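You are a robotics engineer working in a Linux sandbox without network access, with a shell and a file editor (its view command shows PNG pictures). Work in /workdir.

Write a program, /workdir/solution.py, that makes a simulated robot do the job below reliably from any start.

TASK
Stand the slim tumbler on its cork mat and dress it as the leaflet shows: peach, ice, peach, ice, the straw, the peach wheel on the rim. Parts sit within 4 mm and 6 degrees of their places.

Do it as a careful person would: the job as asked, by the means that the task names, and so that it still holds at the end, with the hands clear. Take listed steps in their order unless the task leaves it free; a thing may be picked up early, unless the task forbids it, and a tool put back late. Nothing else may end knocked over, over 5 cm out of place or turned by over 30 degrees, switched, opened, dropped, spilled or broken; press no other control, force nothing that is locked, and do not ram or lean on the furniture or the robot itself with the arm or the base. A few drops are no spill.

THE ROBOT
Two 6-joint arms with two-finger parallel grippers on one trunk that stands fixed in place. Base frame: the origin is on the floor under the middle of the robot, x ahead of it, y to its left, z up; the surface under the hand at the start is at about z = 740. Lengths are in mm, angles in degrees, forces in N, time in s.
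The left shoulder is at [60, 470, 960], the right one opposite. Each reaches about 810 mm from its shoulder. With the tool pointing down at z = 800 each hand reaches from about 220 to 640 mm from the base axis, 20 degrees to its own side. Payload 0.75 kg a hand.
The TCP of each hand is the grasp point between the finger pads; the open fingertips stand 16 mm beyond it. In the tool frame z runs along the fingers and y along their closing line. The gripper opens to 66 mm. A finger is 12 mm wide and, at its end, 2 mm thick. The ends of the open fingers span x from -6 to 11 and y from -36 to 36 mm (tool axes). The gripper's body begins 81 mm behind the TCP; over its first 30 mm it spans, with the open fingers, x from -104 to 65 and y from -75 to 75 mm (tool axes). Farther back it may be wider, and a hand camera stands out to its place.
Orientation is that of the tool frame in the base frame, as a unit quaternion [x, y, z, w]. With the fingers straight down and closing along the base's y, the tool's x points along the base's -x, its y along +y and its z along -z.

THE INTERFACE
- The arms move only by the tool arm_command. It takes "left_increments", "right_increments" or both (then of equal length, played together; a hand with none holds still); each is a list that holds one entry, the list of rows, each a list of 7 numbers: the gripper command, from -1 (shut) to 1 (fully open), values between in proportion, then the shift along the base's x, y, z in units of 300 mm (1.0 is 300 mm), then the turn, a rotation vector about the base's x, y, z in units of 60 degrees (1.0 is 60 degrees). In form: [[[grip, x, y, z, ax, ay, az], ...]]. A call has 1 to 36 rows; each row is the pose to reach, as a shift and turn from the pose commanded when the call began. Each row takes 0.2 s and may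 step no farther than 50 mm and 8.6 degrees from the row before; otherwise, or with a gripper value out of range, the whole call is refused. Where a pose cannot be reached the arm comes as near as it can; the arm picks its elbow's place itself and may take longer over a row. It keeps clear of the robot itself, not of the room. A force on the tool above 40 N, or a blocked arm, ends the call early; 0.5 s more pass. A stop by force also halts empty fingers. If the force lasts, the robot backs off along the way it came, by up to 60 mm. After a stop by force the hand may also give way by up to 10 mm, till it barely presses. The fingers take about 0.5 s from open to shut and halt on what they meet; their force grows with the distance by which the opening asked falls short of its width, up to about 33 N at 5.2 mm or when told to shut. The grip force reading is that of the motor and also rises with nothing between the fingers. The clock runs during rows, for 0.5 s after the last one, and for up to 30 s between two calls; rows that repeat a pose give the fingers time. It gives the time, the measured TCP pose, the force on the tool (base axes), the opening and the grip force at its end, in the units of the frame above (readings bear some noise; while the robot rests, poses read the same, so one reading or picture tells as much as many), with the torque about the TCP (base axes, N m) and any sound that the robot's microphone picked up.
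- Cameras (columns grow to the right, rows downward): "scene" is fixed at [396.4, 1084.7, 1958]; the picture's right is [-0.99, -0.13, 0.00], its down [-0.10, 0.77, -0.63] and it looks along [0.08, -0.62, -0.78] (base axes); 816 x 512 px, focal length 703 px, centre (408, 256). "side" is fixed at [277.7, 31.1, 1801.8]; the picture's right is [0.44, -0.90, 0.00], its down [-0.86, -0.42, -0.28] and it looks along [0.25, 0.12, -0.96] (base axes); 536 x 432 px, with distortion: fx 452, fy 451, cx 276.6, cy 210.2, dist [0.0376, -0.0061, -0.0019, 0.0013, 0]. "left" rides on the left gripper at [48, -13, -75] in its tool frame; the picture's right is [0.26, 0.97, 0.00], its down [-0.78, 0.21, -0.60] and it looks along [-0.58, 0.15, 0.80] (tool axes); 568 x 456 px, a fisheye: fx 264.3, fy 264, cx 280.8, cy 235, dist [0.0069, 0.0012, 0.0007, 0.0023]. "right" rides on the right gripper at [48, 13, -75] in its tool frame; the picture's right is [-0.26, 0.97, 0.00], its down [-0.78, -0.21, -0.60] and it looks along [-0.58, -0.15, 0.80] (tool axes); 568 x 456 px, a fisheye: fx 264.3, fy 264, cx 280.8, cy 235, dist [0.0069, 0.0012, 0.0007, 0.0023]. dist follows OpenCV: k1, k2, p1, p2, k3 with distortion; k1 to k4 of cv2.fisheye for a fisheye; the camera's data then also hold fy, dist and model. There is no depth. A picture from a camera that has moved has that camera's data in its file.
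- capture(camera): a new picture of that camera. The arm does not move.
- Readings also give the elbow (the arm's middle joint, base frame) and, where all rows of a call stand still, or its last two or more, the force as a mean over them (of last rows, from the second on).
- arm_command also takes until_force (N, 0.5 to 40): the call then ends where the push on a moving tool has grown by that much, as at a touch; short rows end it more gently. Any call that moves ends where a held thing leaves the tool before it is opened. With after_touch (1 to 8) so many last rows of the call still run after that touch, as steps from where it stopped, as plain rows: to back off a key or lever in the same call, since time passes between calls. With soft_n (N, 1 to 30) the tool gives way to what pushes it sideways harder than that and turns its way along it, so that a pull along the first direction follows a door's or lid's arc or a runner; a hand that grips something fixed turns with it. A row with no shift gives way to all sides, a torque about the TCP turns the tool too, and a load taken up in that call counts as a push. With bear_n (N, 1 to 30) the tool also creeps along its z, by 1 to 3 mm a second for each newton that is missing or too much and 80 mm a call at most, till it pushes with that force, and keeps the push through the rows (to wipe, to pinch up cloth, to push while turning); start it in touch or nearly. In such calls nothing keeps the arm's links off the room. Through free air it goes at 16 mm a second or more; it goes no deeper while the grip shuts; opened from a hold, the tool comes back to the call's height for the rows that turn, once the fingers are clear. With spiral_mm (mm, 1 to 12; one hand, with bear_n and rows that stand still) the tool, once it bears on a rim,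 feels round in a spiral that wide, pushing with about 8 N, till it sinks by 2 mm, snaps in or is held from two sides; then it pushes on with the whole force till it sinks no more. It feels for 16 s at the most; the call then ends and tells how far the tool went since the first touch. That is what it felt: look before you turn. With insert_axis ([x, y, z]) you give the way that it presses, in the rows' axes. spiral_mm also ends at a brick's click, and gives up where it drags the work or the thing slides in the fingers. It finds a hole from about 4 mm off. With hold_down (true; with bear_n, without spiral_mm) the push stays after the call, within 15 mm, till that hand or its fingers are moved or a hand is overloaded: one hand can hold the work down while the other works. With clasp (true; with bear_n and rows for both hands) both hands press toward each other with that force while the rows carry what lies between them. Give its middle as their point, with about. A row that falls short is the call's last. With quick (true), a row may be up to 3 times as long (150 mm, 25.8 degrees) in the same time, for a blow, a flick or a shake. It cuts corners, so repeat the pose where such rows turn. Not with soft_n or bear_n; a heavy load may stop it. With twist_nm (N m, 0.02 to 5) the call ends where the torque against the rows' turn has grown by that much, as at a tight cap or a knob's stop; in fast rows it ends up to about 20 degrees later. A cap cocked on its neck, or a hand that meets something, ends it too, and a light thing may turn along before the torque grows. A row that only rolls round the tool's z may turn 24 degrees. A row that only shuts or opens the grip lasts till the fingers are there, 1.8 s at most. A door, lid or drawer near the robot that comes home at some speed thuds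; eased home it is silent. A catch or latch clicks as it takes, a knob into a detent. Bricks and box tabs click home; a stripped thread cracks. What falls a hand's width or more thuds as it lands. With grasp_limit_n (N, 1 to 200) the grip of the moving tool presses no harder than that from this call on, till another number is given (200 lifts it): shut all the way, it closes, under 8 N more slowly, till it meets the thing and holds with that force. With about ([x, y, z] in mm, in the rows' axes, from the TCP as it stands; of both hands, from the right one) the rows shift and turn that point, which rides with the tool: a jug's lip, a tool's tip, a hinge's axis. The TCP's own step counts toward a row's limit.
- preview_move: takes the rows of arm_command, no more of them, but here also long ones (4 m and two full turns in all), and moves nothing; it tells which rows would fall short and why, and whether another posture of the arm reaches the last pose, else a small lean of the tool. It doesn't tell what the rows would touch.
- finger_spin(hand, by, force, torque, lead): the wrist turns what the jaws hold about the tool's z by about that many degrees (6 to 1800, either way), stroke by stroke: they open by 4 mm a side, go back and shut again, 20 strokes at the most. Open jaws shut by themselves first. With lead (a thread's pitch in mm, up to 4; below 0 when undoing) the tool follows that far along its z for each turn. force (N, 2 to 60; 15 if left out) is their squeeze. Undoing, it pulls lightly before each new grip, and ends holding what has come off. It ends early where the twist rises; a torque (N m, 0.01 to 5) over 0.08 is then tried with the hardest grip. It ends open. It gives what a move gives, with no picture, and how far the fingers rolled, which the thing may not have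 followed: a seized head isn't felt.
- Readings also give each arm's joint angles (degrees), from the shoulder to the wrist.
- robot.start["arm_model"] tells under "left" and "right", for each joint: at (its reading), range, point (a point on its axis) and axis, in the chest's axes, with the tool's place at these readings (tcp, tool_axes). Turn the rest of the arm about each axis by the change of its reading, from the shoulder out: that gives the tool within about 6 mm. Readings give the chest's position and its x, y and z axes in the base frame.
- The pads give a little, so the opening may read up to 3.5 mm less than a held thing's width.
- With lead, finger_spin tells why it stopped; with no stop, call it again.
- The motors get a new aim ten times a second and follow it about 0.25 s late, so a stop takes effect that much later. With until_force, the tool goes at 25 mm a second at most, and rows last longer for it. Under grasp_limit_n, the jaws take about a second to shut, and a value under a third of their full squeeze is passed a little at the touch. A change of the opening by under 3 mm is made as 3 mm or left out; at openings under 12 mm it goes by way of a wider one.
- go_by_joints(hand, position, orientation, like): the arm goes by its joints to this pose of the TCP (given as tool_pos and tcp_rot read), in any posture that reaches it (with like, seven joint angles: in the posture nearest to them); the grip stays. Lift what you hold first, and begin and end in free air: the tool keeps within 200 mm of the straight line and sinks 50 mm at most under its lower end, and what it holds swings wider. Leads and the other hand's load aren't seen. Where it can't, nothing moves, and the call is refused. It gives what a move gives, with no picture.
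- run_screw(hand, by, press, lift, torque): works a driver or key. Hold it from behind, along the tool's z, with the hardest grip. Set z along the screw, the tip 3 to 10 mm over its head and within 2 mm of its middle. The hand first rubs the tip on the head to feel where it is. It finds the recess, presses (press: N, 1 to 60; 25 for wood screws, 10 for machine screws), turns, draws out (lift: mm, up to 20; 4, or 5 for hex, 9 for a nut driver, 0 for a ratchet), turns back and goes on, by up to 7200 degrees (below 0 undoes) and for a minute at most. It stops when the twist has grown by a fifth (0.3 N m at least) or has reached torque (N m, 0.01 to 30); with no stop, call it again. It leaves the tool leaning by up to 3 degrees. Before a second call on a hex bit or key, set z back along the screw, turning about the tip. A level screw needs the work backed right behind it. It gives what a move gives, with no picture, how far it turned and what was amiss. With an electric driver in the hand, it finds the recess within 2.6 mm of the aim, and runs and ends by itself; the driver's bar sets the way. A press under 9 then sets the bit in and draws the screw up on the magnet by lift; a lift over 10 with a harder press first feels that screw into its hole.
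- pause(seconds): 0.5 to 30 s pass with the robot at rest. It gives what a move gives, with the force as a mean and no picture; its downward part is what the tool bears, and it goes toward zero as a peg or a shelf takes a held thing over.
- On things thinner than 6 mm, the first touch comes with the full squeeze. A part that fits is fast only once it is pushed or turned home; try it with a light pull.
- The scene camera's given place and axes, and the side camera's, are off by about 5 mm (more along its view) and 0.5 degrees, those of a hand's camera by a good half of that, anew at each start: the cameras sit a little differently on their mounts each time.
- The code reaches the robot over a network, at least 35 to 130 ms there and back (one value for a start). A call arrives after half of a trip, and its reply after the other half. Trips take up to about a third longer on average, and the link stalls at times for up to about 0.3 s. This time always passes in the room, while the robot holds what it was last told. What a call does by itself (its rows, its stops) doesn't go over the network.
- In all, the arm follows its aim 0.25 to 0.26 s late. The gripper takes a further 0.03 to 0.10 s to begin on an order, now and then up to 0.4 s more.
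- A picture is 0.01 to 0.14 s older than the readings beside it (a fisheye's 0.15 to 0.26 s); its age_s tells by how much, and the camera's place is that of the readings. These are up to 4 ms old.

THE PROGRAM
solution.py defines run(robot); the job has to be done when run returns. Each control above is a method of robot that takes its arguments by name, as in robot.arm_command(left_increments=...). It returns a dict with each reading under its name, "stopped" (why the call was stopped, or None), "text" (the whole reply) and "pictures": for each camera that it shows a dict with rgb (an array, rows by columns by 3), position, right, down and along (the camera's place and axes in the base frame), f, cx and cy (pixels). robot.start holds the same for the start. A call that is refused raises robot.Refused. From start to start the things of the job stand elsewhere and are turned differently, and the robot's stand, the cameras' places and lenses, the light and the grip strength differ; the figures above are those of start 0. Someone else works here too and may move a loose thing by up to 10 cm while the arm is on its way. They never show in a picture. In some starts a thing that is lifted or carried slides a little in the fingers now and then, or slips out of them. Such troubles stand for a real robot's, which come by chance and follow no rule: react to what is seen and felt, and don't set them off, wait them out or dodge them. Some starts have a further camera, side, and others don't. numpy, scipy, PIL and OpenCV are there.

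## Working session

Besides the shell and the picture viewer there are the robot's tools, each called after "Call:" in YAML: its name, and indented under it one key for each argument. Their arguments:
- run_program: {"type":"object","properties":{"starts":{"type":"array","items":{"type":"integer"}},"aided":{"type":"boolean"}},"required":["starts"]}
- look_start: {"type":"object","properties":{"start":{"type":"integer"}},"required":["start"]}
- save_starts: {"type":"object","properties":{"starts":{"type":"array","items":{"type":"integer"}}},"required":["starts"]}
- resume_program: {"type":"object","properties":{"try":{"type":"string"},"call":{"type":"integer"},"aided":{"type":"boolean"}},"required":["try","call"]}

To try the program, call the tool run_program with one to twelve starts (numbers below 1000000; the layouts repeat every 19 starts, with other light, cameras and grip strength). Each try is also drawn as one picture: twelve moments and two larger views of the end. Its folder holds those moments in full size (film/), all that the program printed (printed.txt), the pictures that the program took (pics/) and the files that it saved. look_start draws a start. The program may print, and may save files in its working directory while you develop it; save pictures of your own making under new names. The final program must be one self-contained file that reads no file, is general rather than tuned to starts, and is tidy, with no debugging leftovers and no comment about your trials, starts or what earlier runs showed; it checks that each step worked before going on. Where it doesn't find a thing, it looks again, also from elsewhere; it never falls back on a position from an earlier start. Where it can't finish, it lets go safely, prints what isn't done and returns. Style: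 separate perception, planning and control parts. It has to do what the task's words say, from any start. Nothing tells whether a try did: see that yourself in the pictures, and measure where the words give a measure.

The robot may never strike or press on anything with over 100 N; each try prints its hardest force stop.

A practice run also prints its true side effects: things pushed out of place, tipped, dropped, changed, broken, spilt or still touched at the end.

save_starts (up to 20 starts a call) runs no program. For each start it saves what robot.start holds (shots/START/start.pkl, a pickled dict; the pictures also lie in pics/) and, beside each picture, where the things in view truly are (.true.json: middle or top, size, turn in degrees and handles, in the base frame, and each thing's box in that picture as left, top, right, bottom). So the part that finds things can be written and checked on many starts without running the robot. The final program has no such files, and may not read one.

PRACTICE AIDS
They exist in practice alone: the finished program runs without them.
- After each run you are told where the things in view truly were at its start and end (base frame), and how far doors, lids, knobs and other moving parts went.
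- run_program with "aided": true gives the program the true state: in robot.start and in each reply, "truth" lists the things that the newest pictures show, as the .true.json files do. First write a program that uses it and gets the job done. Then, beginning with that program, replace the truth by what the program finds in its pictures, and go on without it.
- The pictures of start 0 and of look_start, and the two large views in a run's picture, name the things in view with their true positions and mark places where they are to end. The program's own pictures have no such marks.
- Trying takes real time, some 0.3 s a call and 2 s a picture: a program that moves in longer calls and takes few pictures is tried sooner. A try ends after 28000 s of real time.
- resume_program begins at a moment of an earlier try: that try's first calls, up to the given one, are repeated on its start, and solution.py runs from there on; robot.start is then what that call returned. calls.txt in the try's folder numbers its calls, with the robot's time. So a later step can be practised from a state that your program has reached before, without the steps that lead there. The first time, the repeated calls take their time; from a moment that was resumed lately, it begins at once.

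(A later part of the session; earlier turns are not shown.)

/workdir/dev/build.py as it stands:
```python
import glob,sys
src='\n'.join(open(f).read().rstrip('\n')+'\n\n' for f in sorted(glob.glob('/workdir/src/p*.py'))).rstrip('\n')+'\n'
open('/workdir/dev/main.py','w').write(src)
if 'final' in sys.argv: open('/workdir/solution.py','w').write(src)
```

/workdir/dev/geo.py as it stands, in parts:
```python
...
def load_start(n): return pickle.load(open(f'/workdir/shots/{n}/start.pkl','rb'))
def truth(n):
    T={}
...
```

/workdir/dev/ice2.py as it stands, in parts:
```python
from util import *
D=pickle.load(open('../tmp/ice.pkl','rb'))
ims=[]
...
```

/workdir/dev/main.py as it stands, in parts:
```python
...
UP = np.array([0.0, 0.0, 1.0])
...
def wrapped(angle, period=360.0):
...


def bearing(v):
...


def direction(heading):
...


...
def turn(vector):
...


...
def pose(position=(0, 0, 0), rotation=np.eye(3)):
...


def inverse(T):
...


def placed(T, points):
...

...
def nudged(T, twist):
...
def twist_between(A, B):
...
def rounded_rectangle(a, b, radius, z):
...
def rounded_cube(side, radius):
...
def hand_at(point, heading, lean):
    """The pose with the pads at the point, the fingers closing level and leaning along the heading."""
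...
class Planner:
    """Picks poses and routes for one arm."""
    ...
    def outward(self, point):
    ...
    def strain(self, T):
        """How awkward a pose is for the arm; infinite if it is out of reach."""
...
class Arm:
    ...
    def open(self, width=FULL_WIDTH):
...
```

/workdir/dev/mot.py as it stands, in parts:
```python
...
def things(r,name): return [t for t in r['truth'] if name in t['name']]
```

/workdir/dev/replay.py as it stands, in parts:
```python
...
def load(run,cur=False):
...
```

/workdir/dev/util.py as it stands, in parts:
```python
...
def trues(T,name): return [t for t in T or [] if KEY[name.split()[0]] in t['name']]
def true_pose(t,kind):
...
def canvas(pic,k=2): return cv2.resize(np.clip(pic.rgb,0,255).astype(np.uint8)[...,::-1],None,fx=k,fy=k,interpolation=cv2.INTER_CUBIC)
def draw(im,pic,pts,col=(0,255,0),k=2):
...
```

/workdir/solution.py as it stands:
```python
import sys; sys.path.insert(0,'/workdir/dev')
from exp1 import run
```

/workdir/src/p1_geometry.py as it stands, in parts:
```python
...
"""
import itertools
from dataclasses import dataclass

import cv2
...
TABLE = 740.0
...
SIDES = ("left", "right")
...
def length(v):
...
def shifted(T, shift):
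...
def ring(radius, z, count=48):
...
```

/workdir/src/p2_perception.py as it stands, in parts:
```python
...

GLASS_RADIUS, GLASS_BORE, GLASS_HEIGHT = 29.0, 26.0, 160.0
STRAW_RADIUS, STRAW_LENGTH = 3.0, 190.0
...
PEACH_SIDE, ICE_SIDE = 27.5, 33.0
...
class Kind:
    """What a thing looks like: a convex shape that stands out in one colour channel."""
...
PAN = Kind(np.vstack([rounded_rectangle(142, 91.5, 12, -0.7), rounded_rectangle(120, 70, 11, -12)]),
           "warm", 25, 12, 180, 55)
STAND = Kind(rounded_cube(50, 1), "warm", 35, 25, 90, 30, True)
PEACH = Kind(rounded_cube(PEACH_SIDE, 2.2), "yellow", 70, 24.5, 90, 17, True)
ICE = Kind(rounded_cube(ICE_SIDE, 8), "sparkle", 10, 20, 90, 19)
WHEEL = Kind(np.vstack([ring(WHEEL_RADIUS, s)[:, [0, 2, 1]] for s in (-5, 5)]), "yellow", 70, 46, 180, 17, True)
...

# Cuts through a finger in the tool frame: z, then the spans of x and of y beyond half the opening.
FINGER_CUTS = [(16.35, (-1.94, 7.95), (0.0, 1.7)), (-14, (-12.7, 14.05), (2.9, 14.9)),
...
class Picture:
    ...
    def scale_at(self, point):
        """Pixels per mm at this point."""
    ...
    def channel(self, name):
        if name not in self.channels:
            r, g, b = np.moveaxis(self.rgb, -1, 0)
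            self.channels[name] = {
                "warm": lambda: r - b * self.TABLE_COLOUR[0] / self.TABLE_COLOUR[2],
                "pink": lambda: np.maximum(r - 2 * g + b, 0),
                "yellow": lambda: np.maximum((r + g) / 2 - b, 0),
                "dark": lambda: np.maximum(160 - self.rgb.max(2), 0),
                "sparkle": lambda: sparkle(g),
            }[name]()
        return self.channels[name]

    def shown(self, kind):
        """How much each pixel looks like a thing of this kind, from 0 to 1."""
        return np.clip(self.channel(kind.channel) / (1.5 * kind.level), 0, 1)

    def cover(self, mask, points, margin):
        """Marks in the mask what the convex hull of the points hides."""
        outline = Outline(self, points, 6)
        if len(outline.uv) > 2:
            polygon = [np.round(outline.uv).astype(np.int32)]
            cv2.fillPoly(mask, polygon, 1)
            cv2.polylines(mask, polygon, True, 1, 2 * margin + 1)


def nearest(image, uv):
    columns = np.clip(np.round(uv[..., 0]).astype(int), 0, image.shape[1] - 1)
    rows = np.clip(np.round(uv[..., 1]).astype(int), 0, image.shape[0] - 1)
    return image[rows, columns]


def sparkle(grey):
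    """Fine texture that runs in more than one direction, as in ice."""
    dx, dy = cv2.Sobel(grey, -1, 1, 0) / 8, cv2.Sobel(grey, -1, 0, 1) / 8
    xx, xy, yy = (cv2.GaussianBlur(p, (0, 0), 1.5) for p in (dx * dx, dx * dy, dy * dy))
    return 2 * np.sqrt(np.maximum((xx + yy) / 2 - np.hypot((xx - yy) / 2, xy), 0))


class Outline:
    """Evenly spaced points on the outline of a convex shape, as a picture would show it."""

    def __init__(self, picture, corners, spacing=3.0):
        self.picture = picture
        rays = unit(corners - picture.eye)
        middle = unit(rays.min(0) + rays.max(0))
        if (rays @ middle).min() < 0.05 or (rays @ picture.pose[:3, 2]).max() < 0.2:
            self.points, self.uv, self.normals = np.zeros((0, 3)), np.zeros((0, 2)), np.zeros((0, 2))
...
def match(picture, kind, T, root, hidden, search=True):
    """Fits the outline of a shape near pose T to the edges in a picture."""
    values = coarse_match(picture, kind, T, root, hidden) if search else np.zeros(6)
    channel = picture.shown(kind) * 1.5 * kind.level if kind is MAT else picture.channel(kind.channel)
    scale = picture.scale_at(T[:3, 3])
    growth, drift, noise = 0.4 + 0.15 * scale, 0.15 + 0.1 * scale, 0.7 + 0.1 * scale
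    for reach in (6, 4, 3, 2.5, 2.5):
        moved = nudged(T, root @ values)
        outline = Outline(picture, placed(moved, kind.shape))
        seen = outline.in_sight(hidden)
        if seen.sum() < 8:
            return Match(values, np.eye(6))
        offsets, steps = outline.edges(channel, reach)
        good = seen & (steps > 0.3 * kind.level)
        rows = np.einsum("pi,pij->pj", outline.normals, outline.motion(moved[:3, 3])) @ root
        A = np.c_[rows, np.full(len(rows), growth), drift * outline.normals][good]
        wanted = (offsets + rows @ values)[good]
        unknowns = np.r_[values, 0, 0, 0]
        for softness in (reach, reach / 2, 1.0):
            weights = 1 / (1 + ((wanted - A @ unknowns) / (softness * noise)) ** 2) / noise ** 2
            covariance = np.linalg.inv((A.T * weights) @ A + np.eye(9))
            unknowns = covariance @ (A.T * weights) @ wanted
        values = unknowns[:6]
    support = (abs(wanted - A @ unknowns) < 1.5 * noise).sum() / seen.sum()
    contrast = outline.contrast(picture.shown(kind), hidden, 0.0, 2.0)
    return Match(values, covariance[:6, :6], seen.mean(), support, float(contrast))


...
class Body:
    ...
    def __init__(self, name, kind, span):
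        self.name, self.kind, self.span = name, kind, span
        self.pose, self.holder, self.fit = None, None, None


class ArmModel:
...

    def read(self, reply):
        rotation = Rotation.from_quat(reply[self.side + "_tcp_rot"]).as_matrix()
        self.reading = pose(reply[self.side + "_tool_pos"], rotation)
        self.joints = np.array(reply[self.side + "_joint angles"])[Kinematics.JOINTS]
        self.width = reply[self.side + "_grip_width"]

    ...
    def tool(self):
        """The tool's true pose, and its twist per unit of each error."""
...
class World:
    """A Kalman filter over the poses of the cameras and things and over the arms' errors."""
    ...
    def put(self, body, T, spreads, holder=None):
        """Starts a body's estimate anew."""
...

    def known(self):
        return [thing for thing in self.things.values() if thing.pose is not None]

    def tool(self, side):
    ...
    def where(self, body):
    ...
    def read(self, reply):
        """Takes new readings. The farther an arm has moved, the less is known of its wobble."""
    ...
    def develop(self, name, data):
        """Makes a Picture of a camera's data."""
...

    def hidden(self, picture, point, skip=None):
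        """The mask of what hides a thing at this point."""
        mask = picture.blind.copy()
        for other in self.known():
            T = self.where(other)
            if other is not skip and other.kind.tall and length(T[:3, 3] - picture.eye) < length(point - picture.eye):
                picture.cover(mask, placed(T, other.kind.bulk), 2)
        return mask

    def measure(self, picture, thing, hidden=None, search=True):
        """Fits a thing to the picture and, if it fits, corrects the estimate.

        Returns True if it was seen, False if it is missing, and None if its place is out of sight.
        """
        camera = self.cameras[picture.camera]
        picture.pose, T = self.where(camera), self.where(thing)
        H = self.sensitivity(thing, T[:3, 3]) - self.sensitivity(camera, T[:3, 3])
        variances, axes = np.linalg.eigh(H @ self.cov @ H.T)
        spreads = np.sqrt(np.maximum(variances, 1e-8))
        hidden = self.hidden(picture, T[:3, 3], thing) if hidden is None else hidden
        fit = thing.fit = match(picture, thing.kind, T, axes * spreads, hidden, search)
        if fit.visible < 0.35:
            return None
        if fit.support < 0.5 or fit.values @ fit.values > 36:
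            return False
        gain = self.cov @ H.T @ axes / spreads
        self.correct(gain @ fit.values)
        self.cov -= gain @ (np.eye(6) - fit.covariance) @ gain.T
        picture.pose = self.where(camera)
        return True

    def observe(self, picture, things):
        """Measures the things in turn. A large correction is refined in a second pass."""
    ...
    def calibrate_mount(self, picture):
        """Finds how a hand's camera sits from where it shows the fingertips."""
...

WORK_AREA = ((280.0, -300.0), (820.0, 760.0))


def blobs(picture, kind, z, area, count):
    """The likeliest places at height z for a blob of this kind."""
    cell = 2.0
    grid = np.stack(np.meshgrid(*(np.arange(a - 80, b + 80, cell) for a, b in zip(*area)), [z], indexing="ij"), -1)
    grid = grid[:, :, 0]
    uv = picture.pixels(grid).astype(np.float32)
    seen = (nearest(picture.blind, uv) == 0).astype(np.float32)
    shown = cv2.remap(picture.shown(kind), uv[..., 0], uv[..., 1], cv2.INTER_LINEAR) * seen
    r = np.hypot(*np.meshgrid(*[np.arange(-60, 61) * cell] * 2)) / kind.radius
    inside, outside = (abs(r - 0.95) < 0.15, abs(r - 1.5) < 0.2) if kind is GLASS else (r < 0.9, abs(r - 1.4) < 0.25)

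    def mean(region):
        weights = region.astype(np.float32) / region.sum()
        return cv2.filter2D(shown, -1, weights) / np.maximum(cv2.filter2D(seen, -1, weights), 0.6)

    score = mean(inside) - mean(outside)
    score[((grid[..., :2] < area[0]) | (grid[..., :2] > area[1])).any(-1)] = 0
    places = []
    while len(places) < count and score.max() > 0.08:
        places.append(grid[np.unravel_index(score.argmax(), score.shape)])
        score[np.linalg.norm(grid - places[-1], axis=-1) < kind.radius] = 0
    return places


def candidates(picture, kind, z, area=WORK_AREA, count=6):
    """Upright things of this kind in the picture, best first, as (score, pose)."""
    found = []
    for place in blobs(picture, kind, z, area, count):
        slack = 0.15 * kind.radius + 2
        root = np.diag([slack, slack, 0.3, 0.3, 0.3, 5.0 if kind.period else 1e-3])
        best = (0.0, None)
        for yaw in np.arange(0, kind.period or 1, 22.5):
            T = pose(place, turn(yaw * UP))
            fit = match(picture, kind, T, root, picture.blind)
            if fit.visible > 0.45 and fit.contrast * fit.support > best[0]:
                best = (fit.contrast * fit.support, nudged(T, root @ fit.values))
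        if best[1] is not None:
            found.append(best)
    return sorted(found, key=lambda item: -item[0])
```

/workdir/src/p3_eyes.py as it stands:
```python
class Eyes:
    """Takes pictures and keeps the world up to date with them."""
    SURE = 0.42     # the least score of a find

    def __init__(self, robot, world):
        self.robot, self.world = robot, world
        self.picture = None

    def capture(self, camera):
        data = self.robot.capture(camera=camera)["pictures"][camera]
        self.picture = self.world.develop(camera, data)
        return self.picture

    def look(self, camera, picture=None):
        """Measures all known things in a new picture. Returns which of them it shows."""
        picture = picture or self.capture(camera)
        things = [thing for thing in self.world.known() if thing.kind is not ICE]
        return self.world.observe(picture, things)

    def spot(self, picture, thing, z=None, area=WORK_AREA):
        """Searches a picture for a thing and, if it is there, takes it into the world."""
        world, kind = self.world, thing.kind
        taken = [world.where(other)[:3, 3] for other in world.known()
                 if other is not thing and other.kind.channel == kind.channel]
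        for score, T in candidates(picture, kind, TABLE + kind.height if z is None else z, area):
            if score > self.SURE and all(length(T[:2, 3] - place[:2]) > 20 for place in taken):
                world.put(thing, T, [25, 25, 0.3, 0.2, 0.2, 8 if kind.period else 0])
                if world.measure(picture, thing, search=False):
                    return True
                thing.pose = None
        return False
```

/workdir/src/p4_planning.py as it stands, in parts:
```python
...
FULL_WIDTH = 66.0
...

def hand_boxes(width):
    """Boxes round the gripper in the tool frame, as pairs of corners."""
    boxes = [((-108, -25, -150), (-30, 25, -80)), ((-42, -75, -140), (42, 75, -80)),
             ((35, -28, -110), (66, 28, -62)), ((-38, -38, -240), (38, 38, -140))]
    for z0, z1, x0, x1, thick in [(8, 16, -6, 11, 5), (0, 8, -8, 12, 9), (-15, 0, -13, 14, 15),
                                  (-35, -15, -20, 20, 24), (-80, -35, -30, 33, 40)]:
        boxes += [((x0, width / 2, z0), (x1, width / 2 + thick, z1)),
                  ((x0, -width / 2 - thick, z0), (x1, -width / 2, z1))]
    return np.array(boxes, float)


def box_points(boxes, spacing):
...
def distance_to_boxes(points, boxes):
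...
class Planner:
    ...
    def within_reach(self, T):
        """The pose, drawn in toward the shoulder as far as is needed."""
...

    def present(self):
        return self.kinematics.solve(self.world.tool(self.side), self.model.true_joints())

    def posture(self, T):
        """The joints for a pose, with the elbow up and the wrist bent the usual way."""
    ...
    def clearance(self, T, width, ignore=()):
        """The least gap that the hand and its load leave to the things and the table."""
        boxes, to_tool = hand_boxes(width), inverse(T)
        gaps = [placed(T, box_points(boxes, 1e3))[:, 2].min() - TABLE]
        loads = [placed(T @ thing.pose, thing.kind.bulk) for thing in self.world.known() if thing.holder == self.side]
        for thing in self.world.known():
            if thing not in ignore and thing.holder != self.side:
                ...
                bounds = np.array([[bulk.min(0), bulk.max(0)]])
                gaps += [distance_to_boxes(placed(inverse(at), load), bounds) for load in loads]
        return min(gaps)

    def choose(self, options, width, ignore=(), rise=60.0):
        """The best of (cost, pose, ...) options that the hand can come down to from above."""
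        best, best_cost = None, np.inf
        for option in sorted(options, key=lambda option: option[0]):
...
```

View /workdir/tmp/a.png

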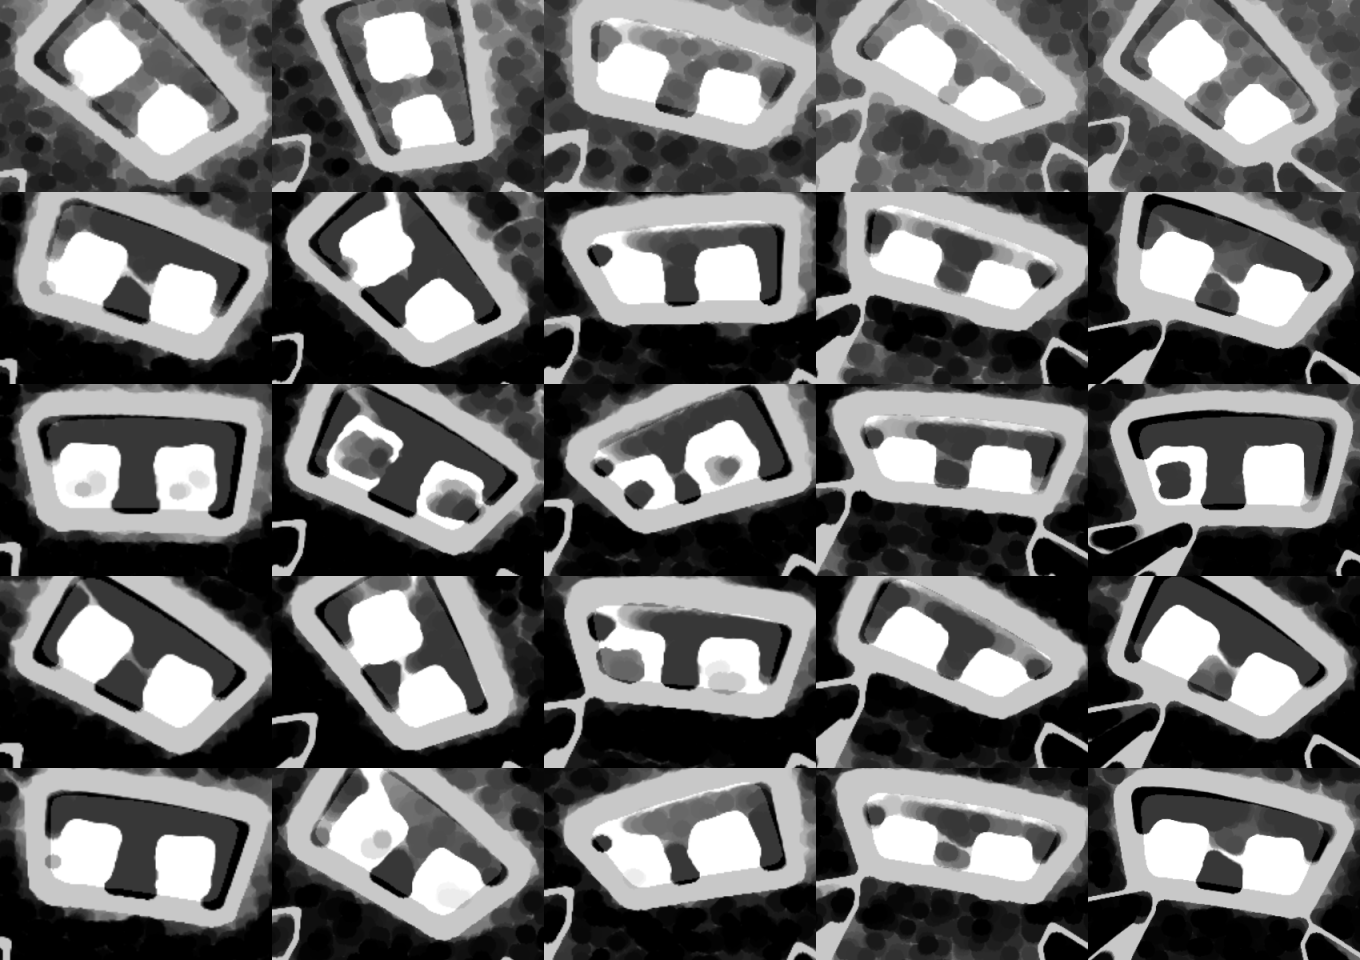

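```bash
cd /workdir && python - <<'E'
import re
p='src/p2_perception.py'; s=open(p).read()
s=s.replace('''ICE = Kind(rounded_cube(ICE_SIDE, 8), "sparkle", 10, 20, 90, 19)''','''ICE = Kind(rounded_cube(ICE_SIDE, 6), "rough", 60, 20, 90, 19, True)''')
s=s.replace('''                "sparkle": lambda: sparkle(g),''','''                "rough": lambda: self.roughness((r + g + b) / 3),''')
a=s.index('def sparkle'); b=s.index('class Outline')
s=s[:a]+s[b:]
s=s.replace('''    def shown(self, kind):''','''    def roughness(self, grey):
        """Patches of texture that stand out from the grain. Clear ice shows in no other way."""
        slope = np.hypot(cv2.Sobel(grey, -1, 1, 0), cv2.Sobel(grey, -1, 0, 1)) / 8
        grain = np.quantile(slope[self.blind == 0], 0.3)
        rough = np.clip(35 * (slope - 3 * grain - 0.5), 0, 90).astype(np.float32)
        return cv2.morphologyEx(rough, cv2.MORPH_CLOSE, cv2.getStructuringElement(cv2.MORPH_ELLIPSE, (9, 9)))

    def shown(self, kind):''')
s=s.replace('''        mask = picture.blind.copy()
        for other in self.known():
            T = self.where(other)
''','''        mask, pan = picture.blind.copy(), self.things["pan"]
        if skip is not None and skip.kind is ICE and pan.pose is not None:
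            wall, floor = np.zeros_like(mask), np.zeros_like(mask)
            picture.cover(wall, placed(pan.pose, PAN.shape), 5)
            picture.cover(floor, placed(pan.pose, PAN_FLOOR), 0)
            mask |= wall > floor
        for other in self.known():
            T = self.where(other)
''')
s=s.replace('''STAND = Kind(''','''PAN_FLOOR = rounded_rectangle(120, 70, 10, -11)
STAND = Kind(''')
open(p,'w').write(s)
E
python dev/build.py; cd dev; cat > ice4.py <<'E'
from util import *
D=pickle.load(open('../tmp/ice.pkl','rb'))
rng=np.random.default_rng(0); ims=[]; E=[]
for run,S in D[:5]:
    for j,s in enumerate(S):
        W=s['after']; p=s['pic']; pan=W.things['pan']
        for n,t in W.things.items(): t.kind=World.THINGS[n]
        tp=true_pose(trues(s['truth'],'pan')[0],PAN); G=pan.pose@inverse(tp)
        if abs(wrapped(bearing(G[:3,0])))>90: G=pan.pose@pose((0,0,0),turn(180*UP))@inverse(tp)
        z=330/(170*p.scale_at(pan.pose[:3,3])); im=canvas(p,z); o=[]
        for t in trues(s['truth'],'ice'):
            T=G@true_pose(t,ICE); th=W.things['ice 1']
            W.put(th,nudged(T,np.r_[rng.normal(0,4,2),0,0,0,rng.normal(0,8)]),[6,6,0.5,2,2,12])
            r=W.measure(p,th); e=twist_between(T,th.pose); h=bearing(T[:3,3]-p.eye)
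            o.append(f"{r} v{th.fit.visible:.2f} s{th.fit.support:.2f} c{th.fit.contrast:.2f} ({e[:3]@direction(h):.1f},{e[:3]@direction(h+90):.1f},{e[5]:.0f})")
            E.append([e[:3]@direction(h),e[:3]@direction(h+90),e[5]])
            draw(im,p,placed(th.pose,ICE.shape),k=z); th.pose=None
        print(run,j,' | '.join(o))
print(np.mean(E,0),np.std(E,0))
E
python ice4.py
```

```text
7/0 0 True v0.87 s0.80 c0.79 (-2.7,-0.4,-2) | True v1.00 s0.94 c0.90 (-1.4,-1.4,-2)
7/0 1 True v0.68 s0.90 c0.87 (-1.4,0.3,3) | True v1.00 s0.81 c0.85 (-2.3,-0.9,2)
7/0 2 True v0.65 s0.89 c0.87 (-0.7,-0.8,-3) | True v0.64 s0.94 c0.86 (0.5,-0.8,-1)
7/0 3 True v0.47 s0.93 c0.66 (-1.3,0.1,-0) | True v0.63 s0.80 c0.83 (-0.1,-1.3,-0)
7/0 4 True v0.58 s0.98 c0.84 (-0.3,0.0,0) | True v1.00 s0.88 c0.66 (-1.5,-1.7,-1)
7/1 0 True v0.85 s0.80 c0.72 (0.7,-0.8,-2) | True v1.00 s0.78 c0.75 (-0.2,0.6,-5)
7/1 1 True v0.74 s0.88 c0.93 (-1.9,-0.7,-2) | True v1.00 s0.81 c0.75 (-0.8,-0.6,-1)
7/1 2 True v0.68 s0.95 c0.98 (-0.1,1.6,-2) | True v0.56 s0.77 c0.71 (-2.2,1.6,-0)
7/1 3 True v0.53 s0.91 c0.69 (0.7,0.1,-3) | True v0.60 s0.95 c0.92 (-0.5,0.5,-2)
7/1 4 True v0.59 s0.87 c0.57 (2.3,-0.1,-0) | True v0.73 s0.92 c0.93 (0.6,0.6,-2)
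7/3 0 True v0.98 s0.77 c0.79 (-0.4,0.2,-0) | True v1.00 s0.67 c0.61 (-1.8,1.2,1)
7/3 1 True v0.88 s0.77 c0.66 (-1.2,-0.6,1) | True v1.00 s0.75 c0.67 (-1.7,-0.4,1)
7/3 2 True v0.74 s0.91 c0.97 (-0.9,1.0,-4) | True v0.53 s0.96 c0.82 (-0.8,0.5,-4)
7/3 3 True v0.58 s0.97 c0.74 (0.7,0.6,-6) | True v0.53 s0.88 c0.54 (-0.3,0.7,-9)
7/3 4 True v0.76 s0.82 c0.92 (0.3,0.4,-1) | True v0.58 s0.96 c0.92 (0.1,0.8,-2)
7/4 0 True v1.00 s0.61 c0.59 (-1.1,0.2,0) | True v1.00 s0.85 c0.86 (-2.2,-0.5,-4)
7/4 1 True v0.71 s0.80 c0.88 (-2.2,0.2,-0) | True v1.00 s0.90 c0.89 (-2.4,-1.0,-0)
7/4 2 True v0.66 s0.94 c0.84 (-1.0,0.3,-4) | True v0.63 s0.85 c0.76 (-0.6,-0.4,-0)
7/4 3 True v0.51 s0.87 c0.74 (-2.2,0.3,-3) | True v0.62 s0.85 c0.91 (-1.3,-1.5,-2)
7/4 4 True v0.57 s0.93 c0.75 (-0.2,-0.1,0) | True v0.78 s0.80 c0.81 (-1.0,-1.5,1)
7/6 0 True v0.98 s0.69 c0.75 (-1.6,0.6,-0) | True v1.00 s0.71 c0.73 (-1.4,0.8,1)
7/6 1 True v0.65 s0.87 c0.84 (-0.7,1.2,0) | True v1.00 s0.78 c0.77 (-3.0,-0.3,-3)
7/6 2 True v0.72 s0.93 c0.97 (-2.7,1.2,-3) | True v0.53 s0.76 c0.63 (-2.2,0.4,-2)
7/6 3 True v0.58 s0.92 c0.65 (-1.5,1.8,1) | True v0.55 s0.94 c0.71 (-1.4,0.4,-1)
7/6 4 True v0.70 s0.81 c0.80 (-0.7,0.4,3) | True v0.68 s0.86 c0.82 (-0.1,0.3,-4)
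[-0.97  0.06 -1.34] [1.07 0.84 2.12]
```

```bash
cd /workdir/dev && python -c "
import cv2,numpy as np
ims=[cv2.resize(cv2.imread('../runs/004_start1/pics/'+f)[y:y+330,x:x+150],None,fx=2.4,fy=2.4,interpolation=cv2.INTER_CUBIC) for f,x,y in [('089_right.png',210,60),('087_right.png',210,50),('082_right.png',200,10),('063_left.png',150,120)]]
cv2.imwrite('../tmp/a.png',np.hstack(ims))"; cat > w1.py <<'E'
from util import *
for n in range(19):
    st=load_start(n); T=truth(n); W=World(st); P=Planner(W,'left'); R=Planner(W,'right')
    w=trues(T,'wheel'); m=trues(T,'mat'); s=trues(T,'straw')
    if not w or not m: print(n,'-'); continue
    w=w[0]; c=np.array(w['centre']); mc=np.array(m[0]['centre']); mc[2]=905
    def leans(p,h,rise): return [l for l in range(0,65,5) if np.isfinite(max(P.strain(hand_at(p,h,l)),P.strain(hand_at(p+rise*UP,h,l))))]
    f=lambda L:f'{L[0]}-{L[-1]}' if L else '-'
    out=P.outward(c); hf=out+wrapped(w['yaw']-out,180); he=out+wrapped(w['yaw']+90-out,180)
    print(n,'wheel',c[:2],'out %.0f yaw %.0f'%(out,w['yaw']),'face',f(leans(c+12*UP,hf,35)),'edge',f(leans(c,he,35)),'| place face -90',f(leans(mc+[0,-27,16],-90,35)),'face -60',f(leans(mc+[14,-24,16],-60,35)),'edge 0',f(leans(mc+[0,-27,4],0,35)),'drop 0',f(leans(mc,0,50)),'straw 0',f(leans(mc+[0,22,30],0,165)),'straw',s[0]['centre'][:2] if s else '')
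E
python w1.py
```

```text
0 wheel [418.  17.] out -52 yaw -103 face 0-60 edge 0-60 | place face -90 20-60 face -60 15-60 edge 0 10-60 drop 0 10-60 straw 0 25-60 straw [611.0, -86.0]
1 wheel [387.  45.] out -52 yaw -127 face 0-60 edge 0-60 | place face -90 10-60 face -60 10-60 edge 0 5-60 drop 0 5-60 straw 0 20-60 straw [571.0, -100.0]
2 wheel [387. -12.] out -56 yaw -140 face 0-35 edge 0-55 | place face -90 0-60 face -60 5-60 edge 0 0-60 drop 0 0-60 straw 0 15-60 straw [626.0, -135.0]
3 wheel [342.  29.] out -57 yaw -139 face 0-60 edge 0-50 | place face -90 15-60 face -60 15-60 edge 0 10-60 drop 0 5-60 straw 0 25-60 straw [495.0, -83.0]
4 wheel [444.  37.] out -48 yaw -111 face 0-60 edge 0-60 | place face -90 15-60 face -60 15-60 edge 0 5-60 drop 0 5-60 straw 0 25-60 straw [574.0, -179.0]
5 wheel [357.  13.] out -57 yaw -126 face 0-60 edge 0-60 | place face -90 0-60 face -60 5-60 edge 0 0-60 drop 0 0-60 straw 0 20-60 straw [569.0, -178.0]
6 wheel [401.  68.] out -50 yaw -136 face 0-60 edge 0-30 | place face -90 15-60 face -60 15-60 edge 0 10-60 drop 0 5-60 straw 0 25-60 straw [375.0, -70.0]
7 wheel [351.  37.] out -56 yaw -123 face 0-60 edge 0-60 | place face -90 5-60 face -60 5-60 edge 0 0-60 drop 0 0-60 straw 0 20-60 straw [469.0, -64.0]
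8 wheel [432.  10.] out -51 yaw -134 face 15-20 edge 5-55 | place face -90 25-60 face -60 15-60 edge 0 10-60 drop 0 10-60 straw 0 25-60 straw [484.0, -100.0]
9 wheel [403.  51.] out -51 yaw -100 face 0-60 edge 0-60 | place face -90 5-60 face -60 10-60 edge 0 5-60 drop 0 0-60 straw 0 20-60 straw [595.0, -93.0]
10 wheel [362.  28.] out -56 yaw -125 face 0-60 edge 0-60 | place face -90 20-60 face -60 15-60 edge 0 10-60 drop 0 10-60 straw 0 25-60 straw [542.0, -103.0]
11 wheel [408.  29.] out -52 yaw -140 face 0-40 edge 0-30 | place face -90 0-60 face -60 5-60 edge 0 0-60 drop 0 0-60 straw 0 15-60 straw [555.0, -102.0]
12 wheel [378.  -2.] out -56 yaw -111 face 0-60 edge 0-60 | place face -90 10-60 face -60 10-60 edge 0 5-60 drop 0 5-60 straw 0 20-60 straw [597.0, -68.0]
13 wheel [384.  13.] out -55 yaw -123 face 0-60 edge 0-60 | place face -90 0-60 face -60 5-60 edge 0 0-60 drop 0 0-60 straw 0 20-60 straw [499.0, -150.0]
14 wheel [363.  17.] out -56 yaw -139 face 0-60 edge 0-50 | place face -90 20-60 face -60 15-60 edge 0 10-60 drop 0 5-60 straw 0 25-60 straw [525.0, -192.0]
15 wheel [425.  10.] out -52 yaw -102 face 5-60 edge 5-60 | place face -90 15-60 face -60 10-60 edge 0 5-60 drop 0 5-60 straw 0 25-60 straw [475.0, -151.0]
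16 wheel [415.  20.] out -52 yaw -68 face 0-60 edge 0-55 | place face -90 5-60 face -60 10-60 edge 0 0-60 drop 0 0-60 straw 0 20-60 straw [513.0, -105.0]
17 wheel [434.  31.] out -50 yaw -141 face 0-30 edge 0-35 | place face -90 20-60 face -60 15-60 edge 0 10-60 drop 0 10-60 straw 0 25-60 straw [562.0, -190.0]
18 wheel [435.  28.] out -50 yaw -88 face 0-60 edge 0-60 | place face -90 20-60 face -60 15-60 edge 0 10-60 drop 0 5-60 straw 0 25-60 straw [494.0, -111.0]
```

View /workdir/tmp/a.png

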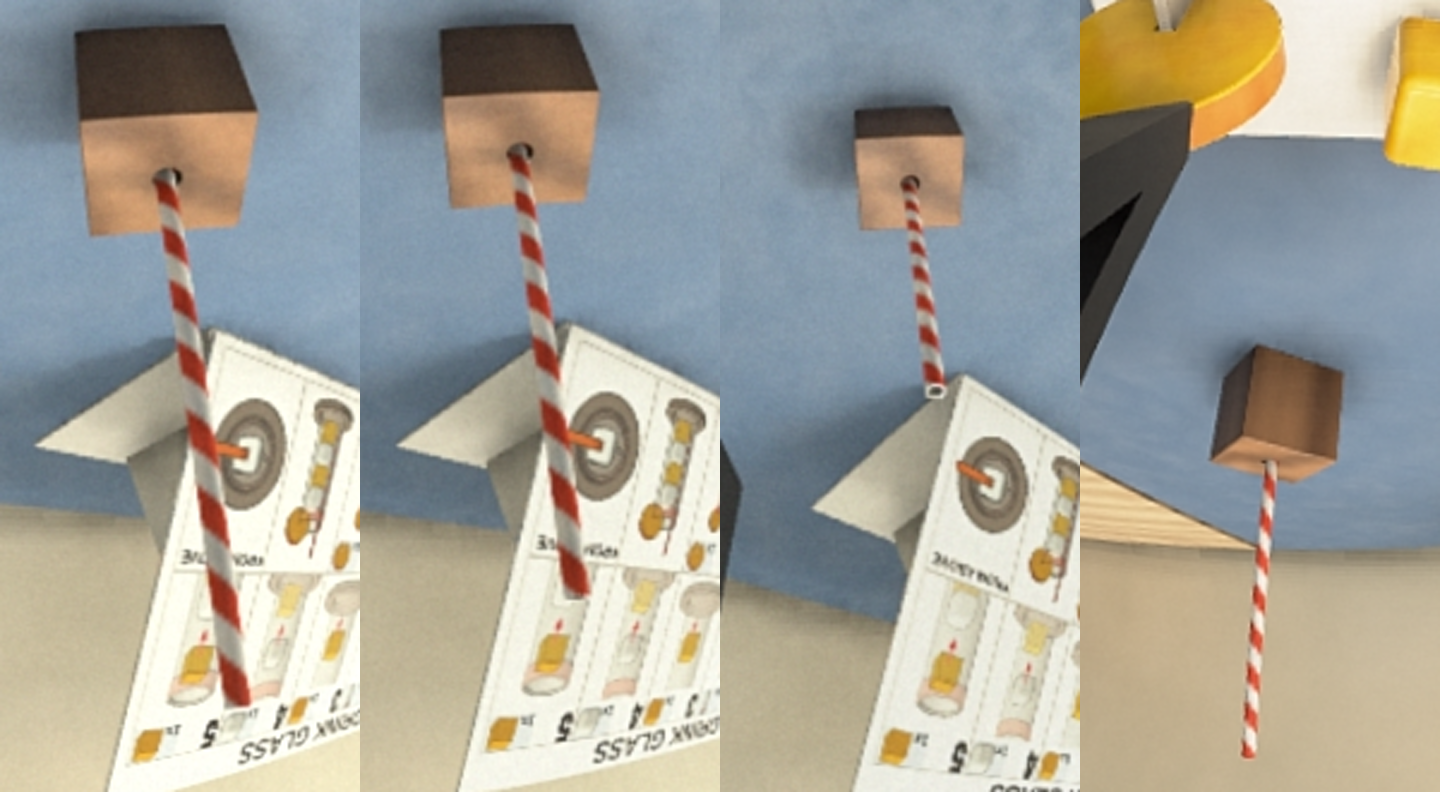

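```bash
cd /workdir && python - <<'E'
p='src/p2_perception.py'; s=open(p).read()
a=s.index('GLASS_RADIUS, GLASS_BORE'); b=s.index('# Cuts through a finger')
s=s[:a]+'''GLASS_RADIUS, GLASS_BORE, GLASS_HEIGHT, GLASS_DEPTH = 29.0, 26.0, 160.0, 146.0
MAT_RECESS = 6.0
STRAW_RADIUS, STRAW_LENGTH = 3.0, 190.0
WHEEL_RADIUS, WHEEL_THICKNESS, WHEEL_SLIT = 25.0, 10.0, 21.0
PEACH_SIDE, ICE_SIDE = 27.5, 33.0


@dataclass(eq=False)
class Kind:
    """What a thing looks like: a convex shape that stands out in one colour channel."""
    shape: np.ndarray
    channel: str
    level: float            # the channel's usual step at the outline
    height: float = 0.0     # of its origin over what it stands on
    period: float = 0.0     # the turn about its z after which it looks the same; 0 if round
    radius: float = 0.0     # of the blob that it makes, seen from above
    tall: bool = False      # whether it may hide other things
    share: float = 1.0      # the part of the outline that shows in the channel
    bulk: np.ndarray = None     # points all over it, where the shape alone won't do

    def __post_init__(self):
        self.bulk = self.shape if self.bulk is None else self.bulk


MAT = Kind(np.vstack([ring(46.9, -11), ring(48.7, -1.5), ring(47.3, 0)]), "warm", 35, 11, 0, 48)
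GLASS = Kind(np.vstack([ring(r, z) for r, z in [(29.6, -18.2), (30, -2.2), (29.4, -0.6), (27.8, 0)]]),
             "pink", 22, GLASS_HEIGHT, 0, 29, True,
             bulk=np.vstack([ring(GLASS_RADIUS, z, 24) for z in np.linspace(-GLASS_HEIGHT, 0, 9)]))
BOARD = Kind(np.vstack([rounded_rectangle(169.3, 109.3, 3, z) for z in (-10, 0)]), "warm", 35, 10, 180, 66)
PAN = Kind(np.vstack([rounded_rectangle(142, 91.5, 12, -0.7), rounded_rectangle(120, 70, 11, -12)]),
           "warm", 25, 12, 180, 55)
PAN_FLOOR = rounded_rectangle(120, 70, 10, -10)
STAND = Kind(rounded_cube(50, 1), "warm", 35, 25, 90, 30, True)
PEACH = Kind(rounded_cube(PEACH_SIDE, 2.2), "yellow", 70, 14.4, 90, 17, True)
ICE = Kind(rounded_cube(ICE_SIDE, 6), "rough", 60, 17.5, 90, 19, True)
WHEEL = Kind(np.vstack([ring(WHEEL_RADIUS, s * WHEEL_THICKNESS / 2)[:, [0, 2, 1]] for s in (-1, 1)]),
             "yellow", 70, 36, 180, 17, True)
STRAW = Kind(np.vstack([ring(STRAW_RADIUS, s * STRAW_LENGTH / 2, 12) for s in (-1, 1)]), "pink", 90, 101, 0, 3, True, 0.5,
             np.vstack([ring(STRAW_RADIUS, z * STRAW_LENGTH, 4) for z in np.linspace(-0.5, 0.5, 39)]))

'''+s[b:]
s=s.replace('''    support = (abs(wanted - A @ unknowns) < 1.5 * noise).sum() / seen.sum()
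    contrast = outline.contrast(picture.shown(kind), hidden, 0.0, 2.0)
''','''    support = (abs(wanted - A @ unknowns) < 1.5 * noise).sum() / seen.sum() / kind.share
    contrast = outline.contrast(picture.shown(kind), hidden, 0.0, 2.0) / kind.share
''')
a=s.index('    def hidden(self, picture'); b=s.index('    def measure(self')
s=s[:a]+'''    def ground(self, point):
        """The height of what a thing at this place would stand on."""
        for name, floor, reach in (("board", 0, (85, 55)), ("pan", -10, (68, 43)), ("mat", -MAT_RECESS, (8, 8))):
            base = self.things[name]
            if base.pose is not None and (abs(placed(inverse(base.pose), point)[:2]) < reach).all():
                return base.pose[2, 3] + floor
        return TABLE

    def inside(self, name, points):
        """Which of the points lie within the glass or the stand."""
        vessel = self.things[name]
        if vessel.pose is None:
            return np.zeros(len(points), bool)
        local = placed(inverse(self.where(vessel)), points)
        return (np.hypot(local[:, 0], local[:, 1]) < GLASS_BORE) & (local[:, 2] < vessel.kind.bulk[:, 2].max())

    def hidden(self, picture, thing, T=None):
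        """The mask of where the thing can't be made out: at pose T, or wherever it may be."""
        mask, glass, pan = picture.blind.copy(), self.things["glass"], self.things["pan"]
        if thing.kind is STRAW and T is not None:
            points = placed(T, STRAW.bulk)
            sunk = self.inside("glass", points) | self.inside("stand", points)
            if sunk.any():
                picture.cover(mask, points[sunk], 10)
            return mask
        if T is not None and thing is not glass and self.inside("glass", placed(T, thing.kind.bulk)).all():
            return mask | 1 - picture.region(placed(self.where(glass), ring(GLASS_BORE - 1, -18)), 0)
        if thing.kind is ICE and pan.pose is not None:
            mask |= picture.region(placed(pan.pose, PAN.shape), 5) > picture.region(placed(pan.pose, PAN_FLOOR), 0)
        for other in self.known():
            at = self.where(other)
            nearer = T is None or length(at[:3, 3] - picture.eye) < length(T[:3, 3] - picture.eye)
            if other is not thing and other.kind.tall and nearer:
                picture.cover(mask, placed(at, other.kind.bulk), 2)
        return mask

'''+s[b:]
s=s.replace("hidden = self.hidden(picture, T[:3, 3], thing) if hidden is None else hidden","hidden = self.hidden(picture, thing, T) if hidden is None else hidden")
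s=s.replace("        if fit.visible < 0.35:","        if fit.visible < 0.35 * thing.kind.share:")
s=s.replace('''            cv2.polylines(mask, polygon, True, 1, 2 * margin + 1)
''','''            cv2.polylines(mask, polygon, True, 1, 2 * margin + 1)

    def region(self, points, margin):
        mask = np.zeros_like(self.blind)
        self.cover(mask, points, margin)
        return mask
''')
s=s.replace('''        self.pose, self.holder, self.fit = None, None, None
''','''        self.pose, self.holder, self.fit = None, None, None
        self.last_place = None      # where it was when it went missing
''')
s=s.replace('''    def known(self):''','''    def lose(self, thing):
        if thing.pose is not None:
            thing.last_place = self.place(thing)
        thing.pose, thing.holder = None, None

    def known(self):''')
s=s.replace('''    def read(self, reply):
        """Takes new''','''    def place(self, body):
        return self.where(body)[:3, 3]

    def load(self, side):
        return next((thing for thing in self.known() if thing.holder == side), None)

    def read(self, reply):
        """Takes new''')
s=s.replace("def blobs(picture, kind, z, area, count):","def blobs(picture, kind, z, area, hidden, count):").replace("seen = (nearest(picture.blind, uv) == 0).astype(np.float32)","seen = (nearest(hidden, uv) == 0).astype(np.float32)")
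s=s.replace("def candidates(picture, kind, z, area=WORK_AREA, count=6):","def candidates(picture, kind, z, area, hidden, count=6):").replace("blobs(picture, kind, z, area, count):","blobs(picture, kind, z, area, hidden, count):").replace("fit = match(picture, kind, T, root, picture.blind)","fit = match(picture, kind, T, root, hidden)")
s=s.replace('''WORK_AREA = ((280.0, -300.0), (820.0, 760.0))
''','''WORK_AREA = ((280.0, -300.0), (820.0, 760.0))


def around(point, reach):
    return np.maximum(point[:2] - reach, WORK_AREA[0]), np.minimum(point[:2] + reach, WORK_AREA[1])
''')
open(p,'w').write(s)

p='src/p3_eyes.py'
open(p,'w').write('''class Eyes:
    """Takes pictures and keeps the world up to date with them."""
    SURE = 0.42     # the least score of a find

    def __init__(self, robot, world):
        self.robot, self.world = robot, world
        self.picture, self.calibrated = None, set()

    def capture(self, camera):
        data = self.robot.capture(camera=camera)["pictures"][camera]
        self.picture = self.world.develop(camera, data)
        if camera in SIDES and camera not in self.calibrated and self.world.calibrate_mount(self.picture):
            self.calibrated.add(camera)
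        return self.picture

    def look(self, camera, picture=None):
        """Measures the known things in a new picture, the large ones first. Returns which of them it shows."""
        self.picture = picture or self.capture(camera)
        things = [thing for thing in self.world.known()
                  if thing.kind is not ICE or length(self.world.place(thing) - self.picture.eye) < 300]
        return defaultdict(lambda: None, self.world.observe(self.picture, things))

    def spot(self, thing, area=WORK_AREA, ground=TABLE):
        """Searches the last picture for a thing and, if it is there, takes it into the world."""
        world, picture, kind = self.world, self.picture, thing.kind
        hidden = world.hidden(picture, thing)
        taken = [world.place(other) for other in world.known() if other.kind.channel == kind.channel]
        for score, T in candidates(picture, kind, ground + kind.height, area, hidden):
            if score > self.SURE and all(length(T[:2, 3] - place[:2]) > 20 for place in taken):
                ray = T[:3, 3] - picture.eye
                T = shifted(T, ray * (world.ground(T[:3, 3]) + kind.height - T[2, 3]) / ray[2])
                tilt = 1.5 if kind is ICE else 0.3
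                world.put(thing, T, [25, 25, 0.5, tilt, tilt, 8 if kind.period else 0])
                if world.measure(picture, thing, search=False):
                    return True
                thing.pose = None
        return False

    def spot_at(self, thing, T, spreads):
        """Searches the last picture for a thing near a pose."""
        self.world.put(thing, T, spreads)
        if not self.world.measure(self.picture, thing):
            thing.pose = None
        return thing.pose is not None
''')
p='src/p1_geometry.py'; s=open(p).read()
s=s.replace("import itertools\n","import itertools\nfrom collections import defaultdict\n")
open(p,'w').write(s)

p='src/p4_planning.py'; s=open(p).read()
s=s.replace('''                gaps += [distance_to_boxes(placed(inverse(at), load), bounds) for load in loads]
''','''                gaps += [distance_to_boxes(placed(inverse(at), load), bounds) for load in loads]
        for other in self.world.arms.values():
            at = self.world.tool(other.side)
            if other is not self.model and length(at[:3, 3] - T[:3, 3]) < 350:
                gaps.append(distance_to_boxes(placed(to_tool @ at, box_points(hand_boxes(other.width), 25)), boxes))
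''')
s=s.replace('''def hand_boxes(width):''','''def holding(held, T, heading=None):
    """The hand's pose that brings its load to pose T. A round load is turned to give the hand this heading."""
    if heading is not None:
        T = T @ pose(rotation=turn((heading - heading_of(inverse(held))) * UP))
    return T @ inverse(held)


def heading_of(T):
    return bearing(T[:3, 1]) - 90


def hand_boxes(width):''')
s=s.replace('''    def present(self):''','''    def view(self, point, height, lean=15.0, swing=0.0):
        """A pose from which the hand's camera sees a point well."""
        heading = self.outward(point) + swing
        ahead = (height + 70) * np.tan(np.radians(lean + 8)) - 65
        return self.within_reach(hand_at(point + height * UP - ahead * direction(heading), heading, lean))

    def view_down(self, point):
        """A pose with the hand's camera at the point, from where it sees what is right below."""
        mount = self.world.cameras[self.side].pose[:3, 3]
        spin = pose(rotation=turn(-90 * UP))
        options = [(lean / 5, pose(point - T[:3, :3] @ mount, T[:3, :3]))
                   for lean in range(15, 45, 5) for T in [hand_at(point, self.outward(point), lean) @ spin]]
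        return self.choose(options, FULL_WIDTH, rise=0.0)

    def present(self):''')
open(p,'w').write(s)
E
cat > dev/ho.py <<'E'
from util import *
W=World(load_start(0)); L,R=Planner(W,'left'),Planner(W,'right'); res=[]
for x,z,tilt,th in itertools.product((400,440),(900,950),(15,25,35),(90,110,130)):
    S=pose((x,0,z),turn(tilt*direction(th+90)))
    rs=[(R.strain(T)+R.strain(T@pose((0,0,-60))),h,T) for h in range(30,121,15) for T in [S@hand_at(np.array([0,0,-1.]),h,70)]]
    ls=[(L.strain(T)+L.strain(shifted(T,70*S[:3,2])),h,T) for h in range(-120,-29,15) for T in [S@hand_at(np.array([0,0,83.]),h,30)]]
    for (a,hr,Tr),(b,hl,Tl) in itertools.product(rs,ls):
        if a+b<1e-6:
            g=distance_to_boxes(placed(inverse(Tl)@Tr,box_points(hand_boxes(66),15)),hand_boxes(66))
            res.append((round(g),x,z,tilt,th,hr,hl,R.posture(Tr).round().tolist(),L.posture(Tl).round().tolist()))
res.sort(reverse=True); print(len(res))
for r in res[:60:4]: print(r)
import collections
d=collections.defaultdict(list)
for r in res: d[r[5]-r[6]].append(r[0])
print({k:(min(v),max(v)) for k,v in sorted(d.items())})
E
python dev/build.py; cd dev; time python ho.py
```

```text
513
(44, 440, 950, 35, 110, 90, -90, [44.0, 30.0, 74.0, 29.0, 47.0, -67.0], [36.0, 15.0, 99.0, 77.0, 41.0, -109.0])
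(44, 440, 950, 25, 130, 90, -90, [41.0, 27.0, 86.0, 57.0, 36.0, -97.0], [42.0, 15.0, 90.0, 43.0, 37.0, -79.0])
(44, 440, 950, 25, 90, 75, -105, [45.0, 26.0, 85.0, 36.0, 31.0, -59.0], [33.0, 27.0, 72.0, 55.0, 65.0, -91.0])
(44, 440, 950, 15, 110, 90, -90, [39.0, 30.0, 84.0, 65.0, 43.0, -96.0], [40.0, 23.0, 73.0, 36.0, 55.0, -64.0])
(44, 440, 900, 35, 90, 90, -90, [43.0, 37.0, 69.0, 32.0, 52.0, -63.0], [31.0, 25.0, 93.0, 80.0, 52.0, -108.0])
(44, 440, 900, 25, 90, 105, -75, [37.0, 45.0, 61.0, 48.0, 66.0, -81.0], [37.0, 22.0, 91.0, 61.0, 40.0, -76.0])
(44, 440, 900, 15, 110, 105, -75, [36.0, 42.0, 72.0, 62.0, 60.0, -101.0], [43.0, 21.0, 85.0, 35.0, 38.0, -54.0])
(44, 400, 950, 35, 110, 90, -90, [48.0, 25.0, 83.0, 28.0, 42.0, -66.0], [39.0, 10.0, 106.0, 80.0, 37.0, -112.0])
(44, 400, 950, 25, 110, 90, -90, [45.0, 24.0, 88.0, 48.0, 39.0, -82.0], [41.0, 12.0, 96.0, 54.0, 40.0, -84.0])
(44, 400, 950, 15, 130, 105, -75, [38.0, 31.0, 83.0, 64.0, 56.0, -105.0], [50.0, 13.0, 88.0, 20.0, 39.0, -38.0])
(44, 400, 950, 15, 90, 105, -75, [38.0, 33.0, 77.0, 61.0, 62.0, -92.0], [44.0, 16.0, 83.0, 34.0, 47.0, -46.0])
(44, 400, 900, 35, 90, 90, -90, [46.0, 32.0, 79.0, 33.0, 47.0, -62.0], [34.0, 20.0, 103.0, 84.0, 49.0, -112.0])
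(44, 400, 900, 15, 130, 105, -75, [38.0, 35.0, 86.0, 69.0, 53.0, -113.0], [50.0, 15.0, 94.0, 25.0, 31.0, -44.0])
(44, 400, 900, 15, 90, 120, -60, [36.0, 48.0, 62.0, 59.0, 78.0, -97.0], [47.0, 16.0, 92.0, 27.0, 33.0, -28.0])
(36, 440, 950, 35, 130, 45, -120, [60.0, 26.0, 102.0, -120.0, 31.0, 96.0], [38.0, 16.0, 89.0, 53.0, 47.0, -119.0])
{60: (0, 0), 75: (0, 0), 90: (0, 0), 105: (0, 0), 120: (2, 2), 135: (13, 13), 150: (25, 25), 165: (36, 36), 180: (44, 44), 195: (36, 36), 210: (25, 25), 225: (13, 13), 240: (2, 2)}
real	0m8.132s
user	0m8.085s
sys	0m0.087s
```

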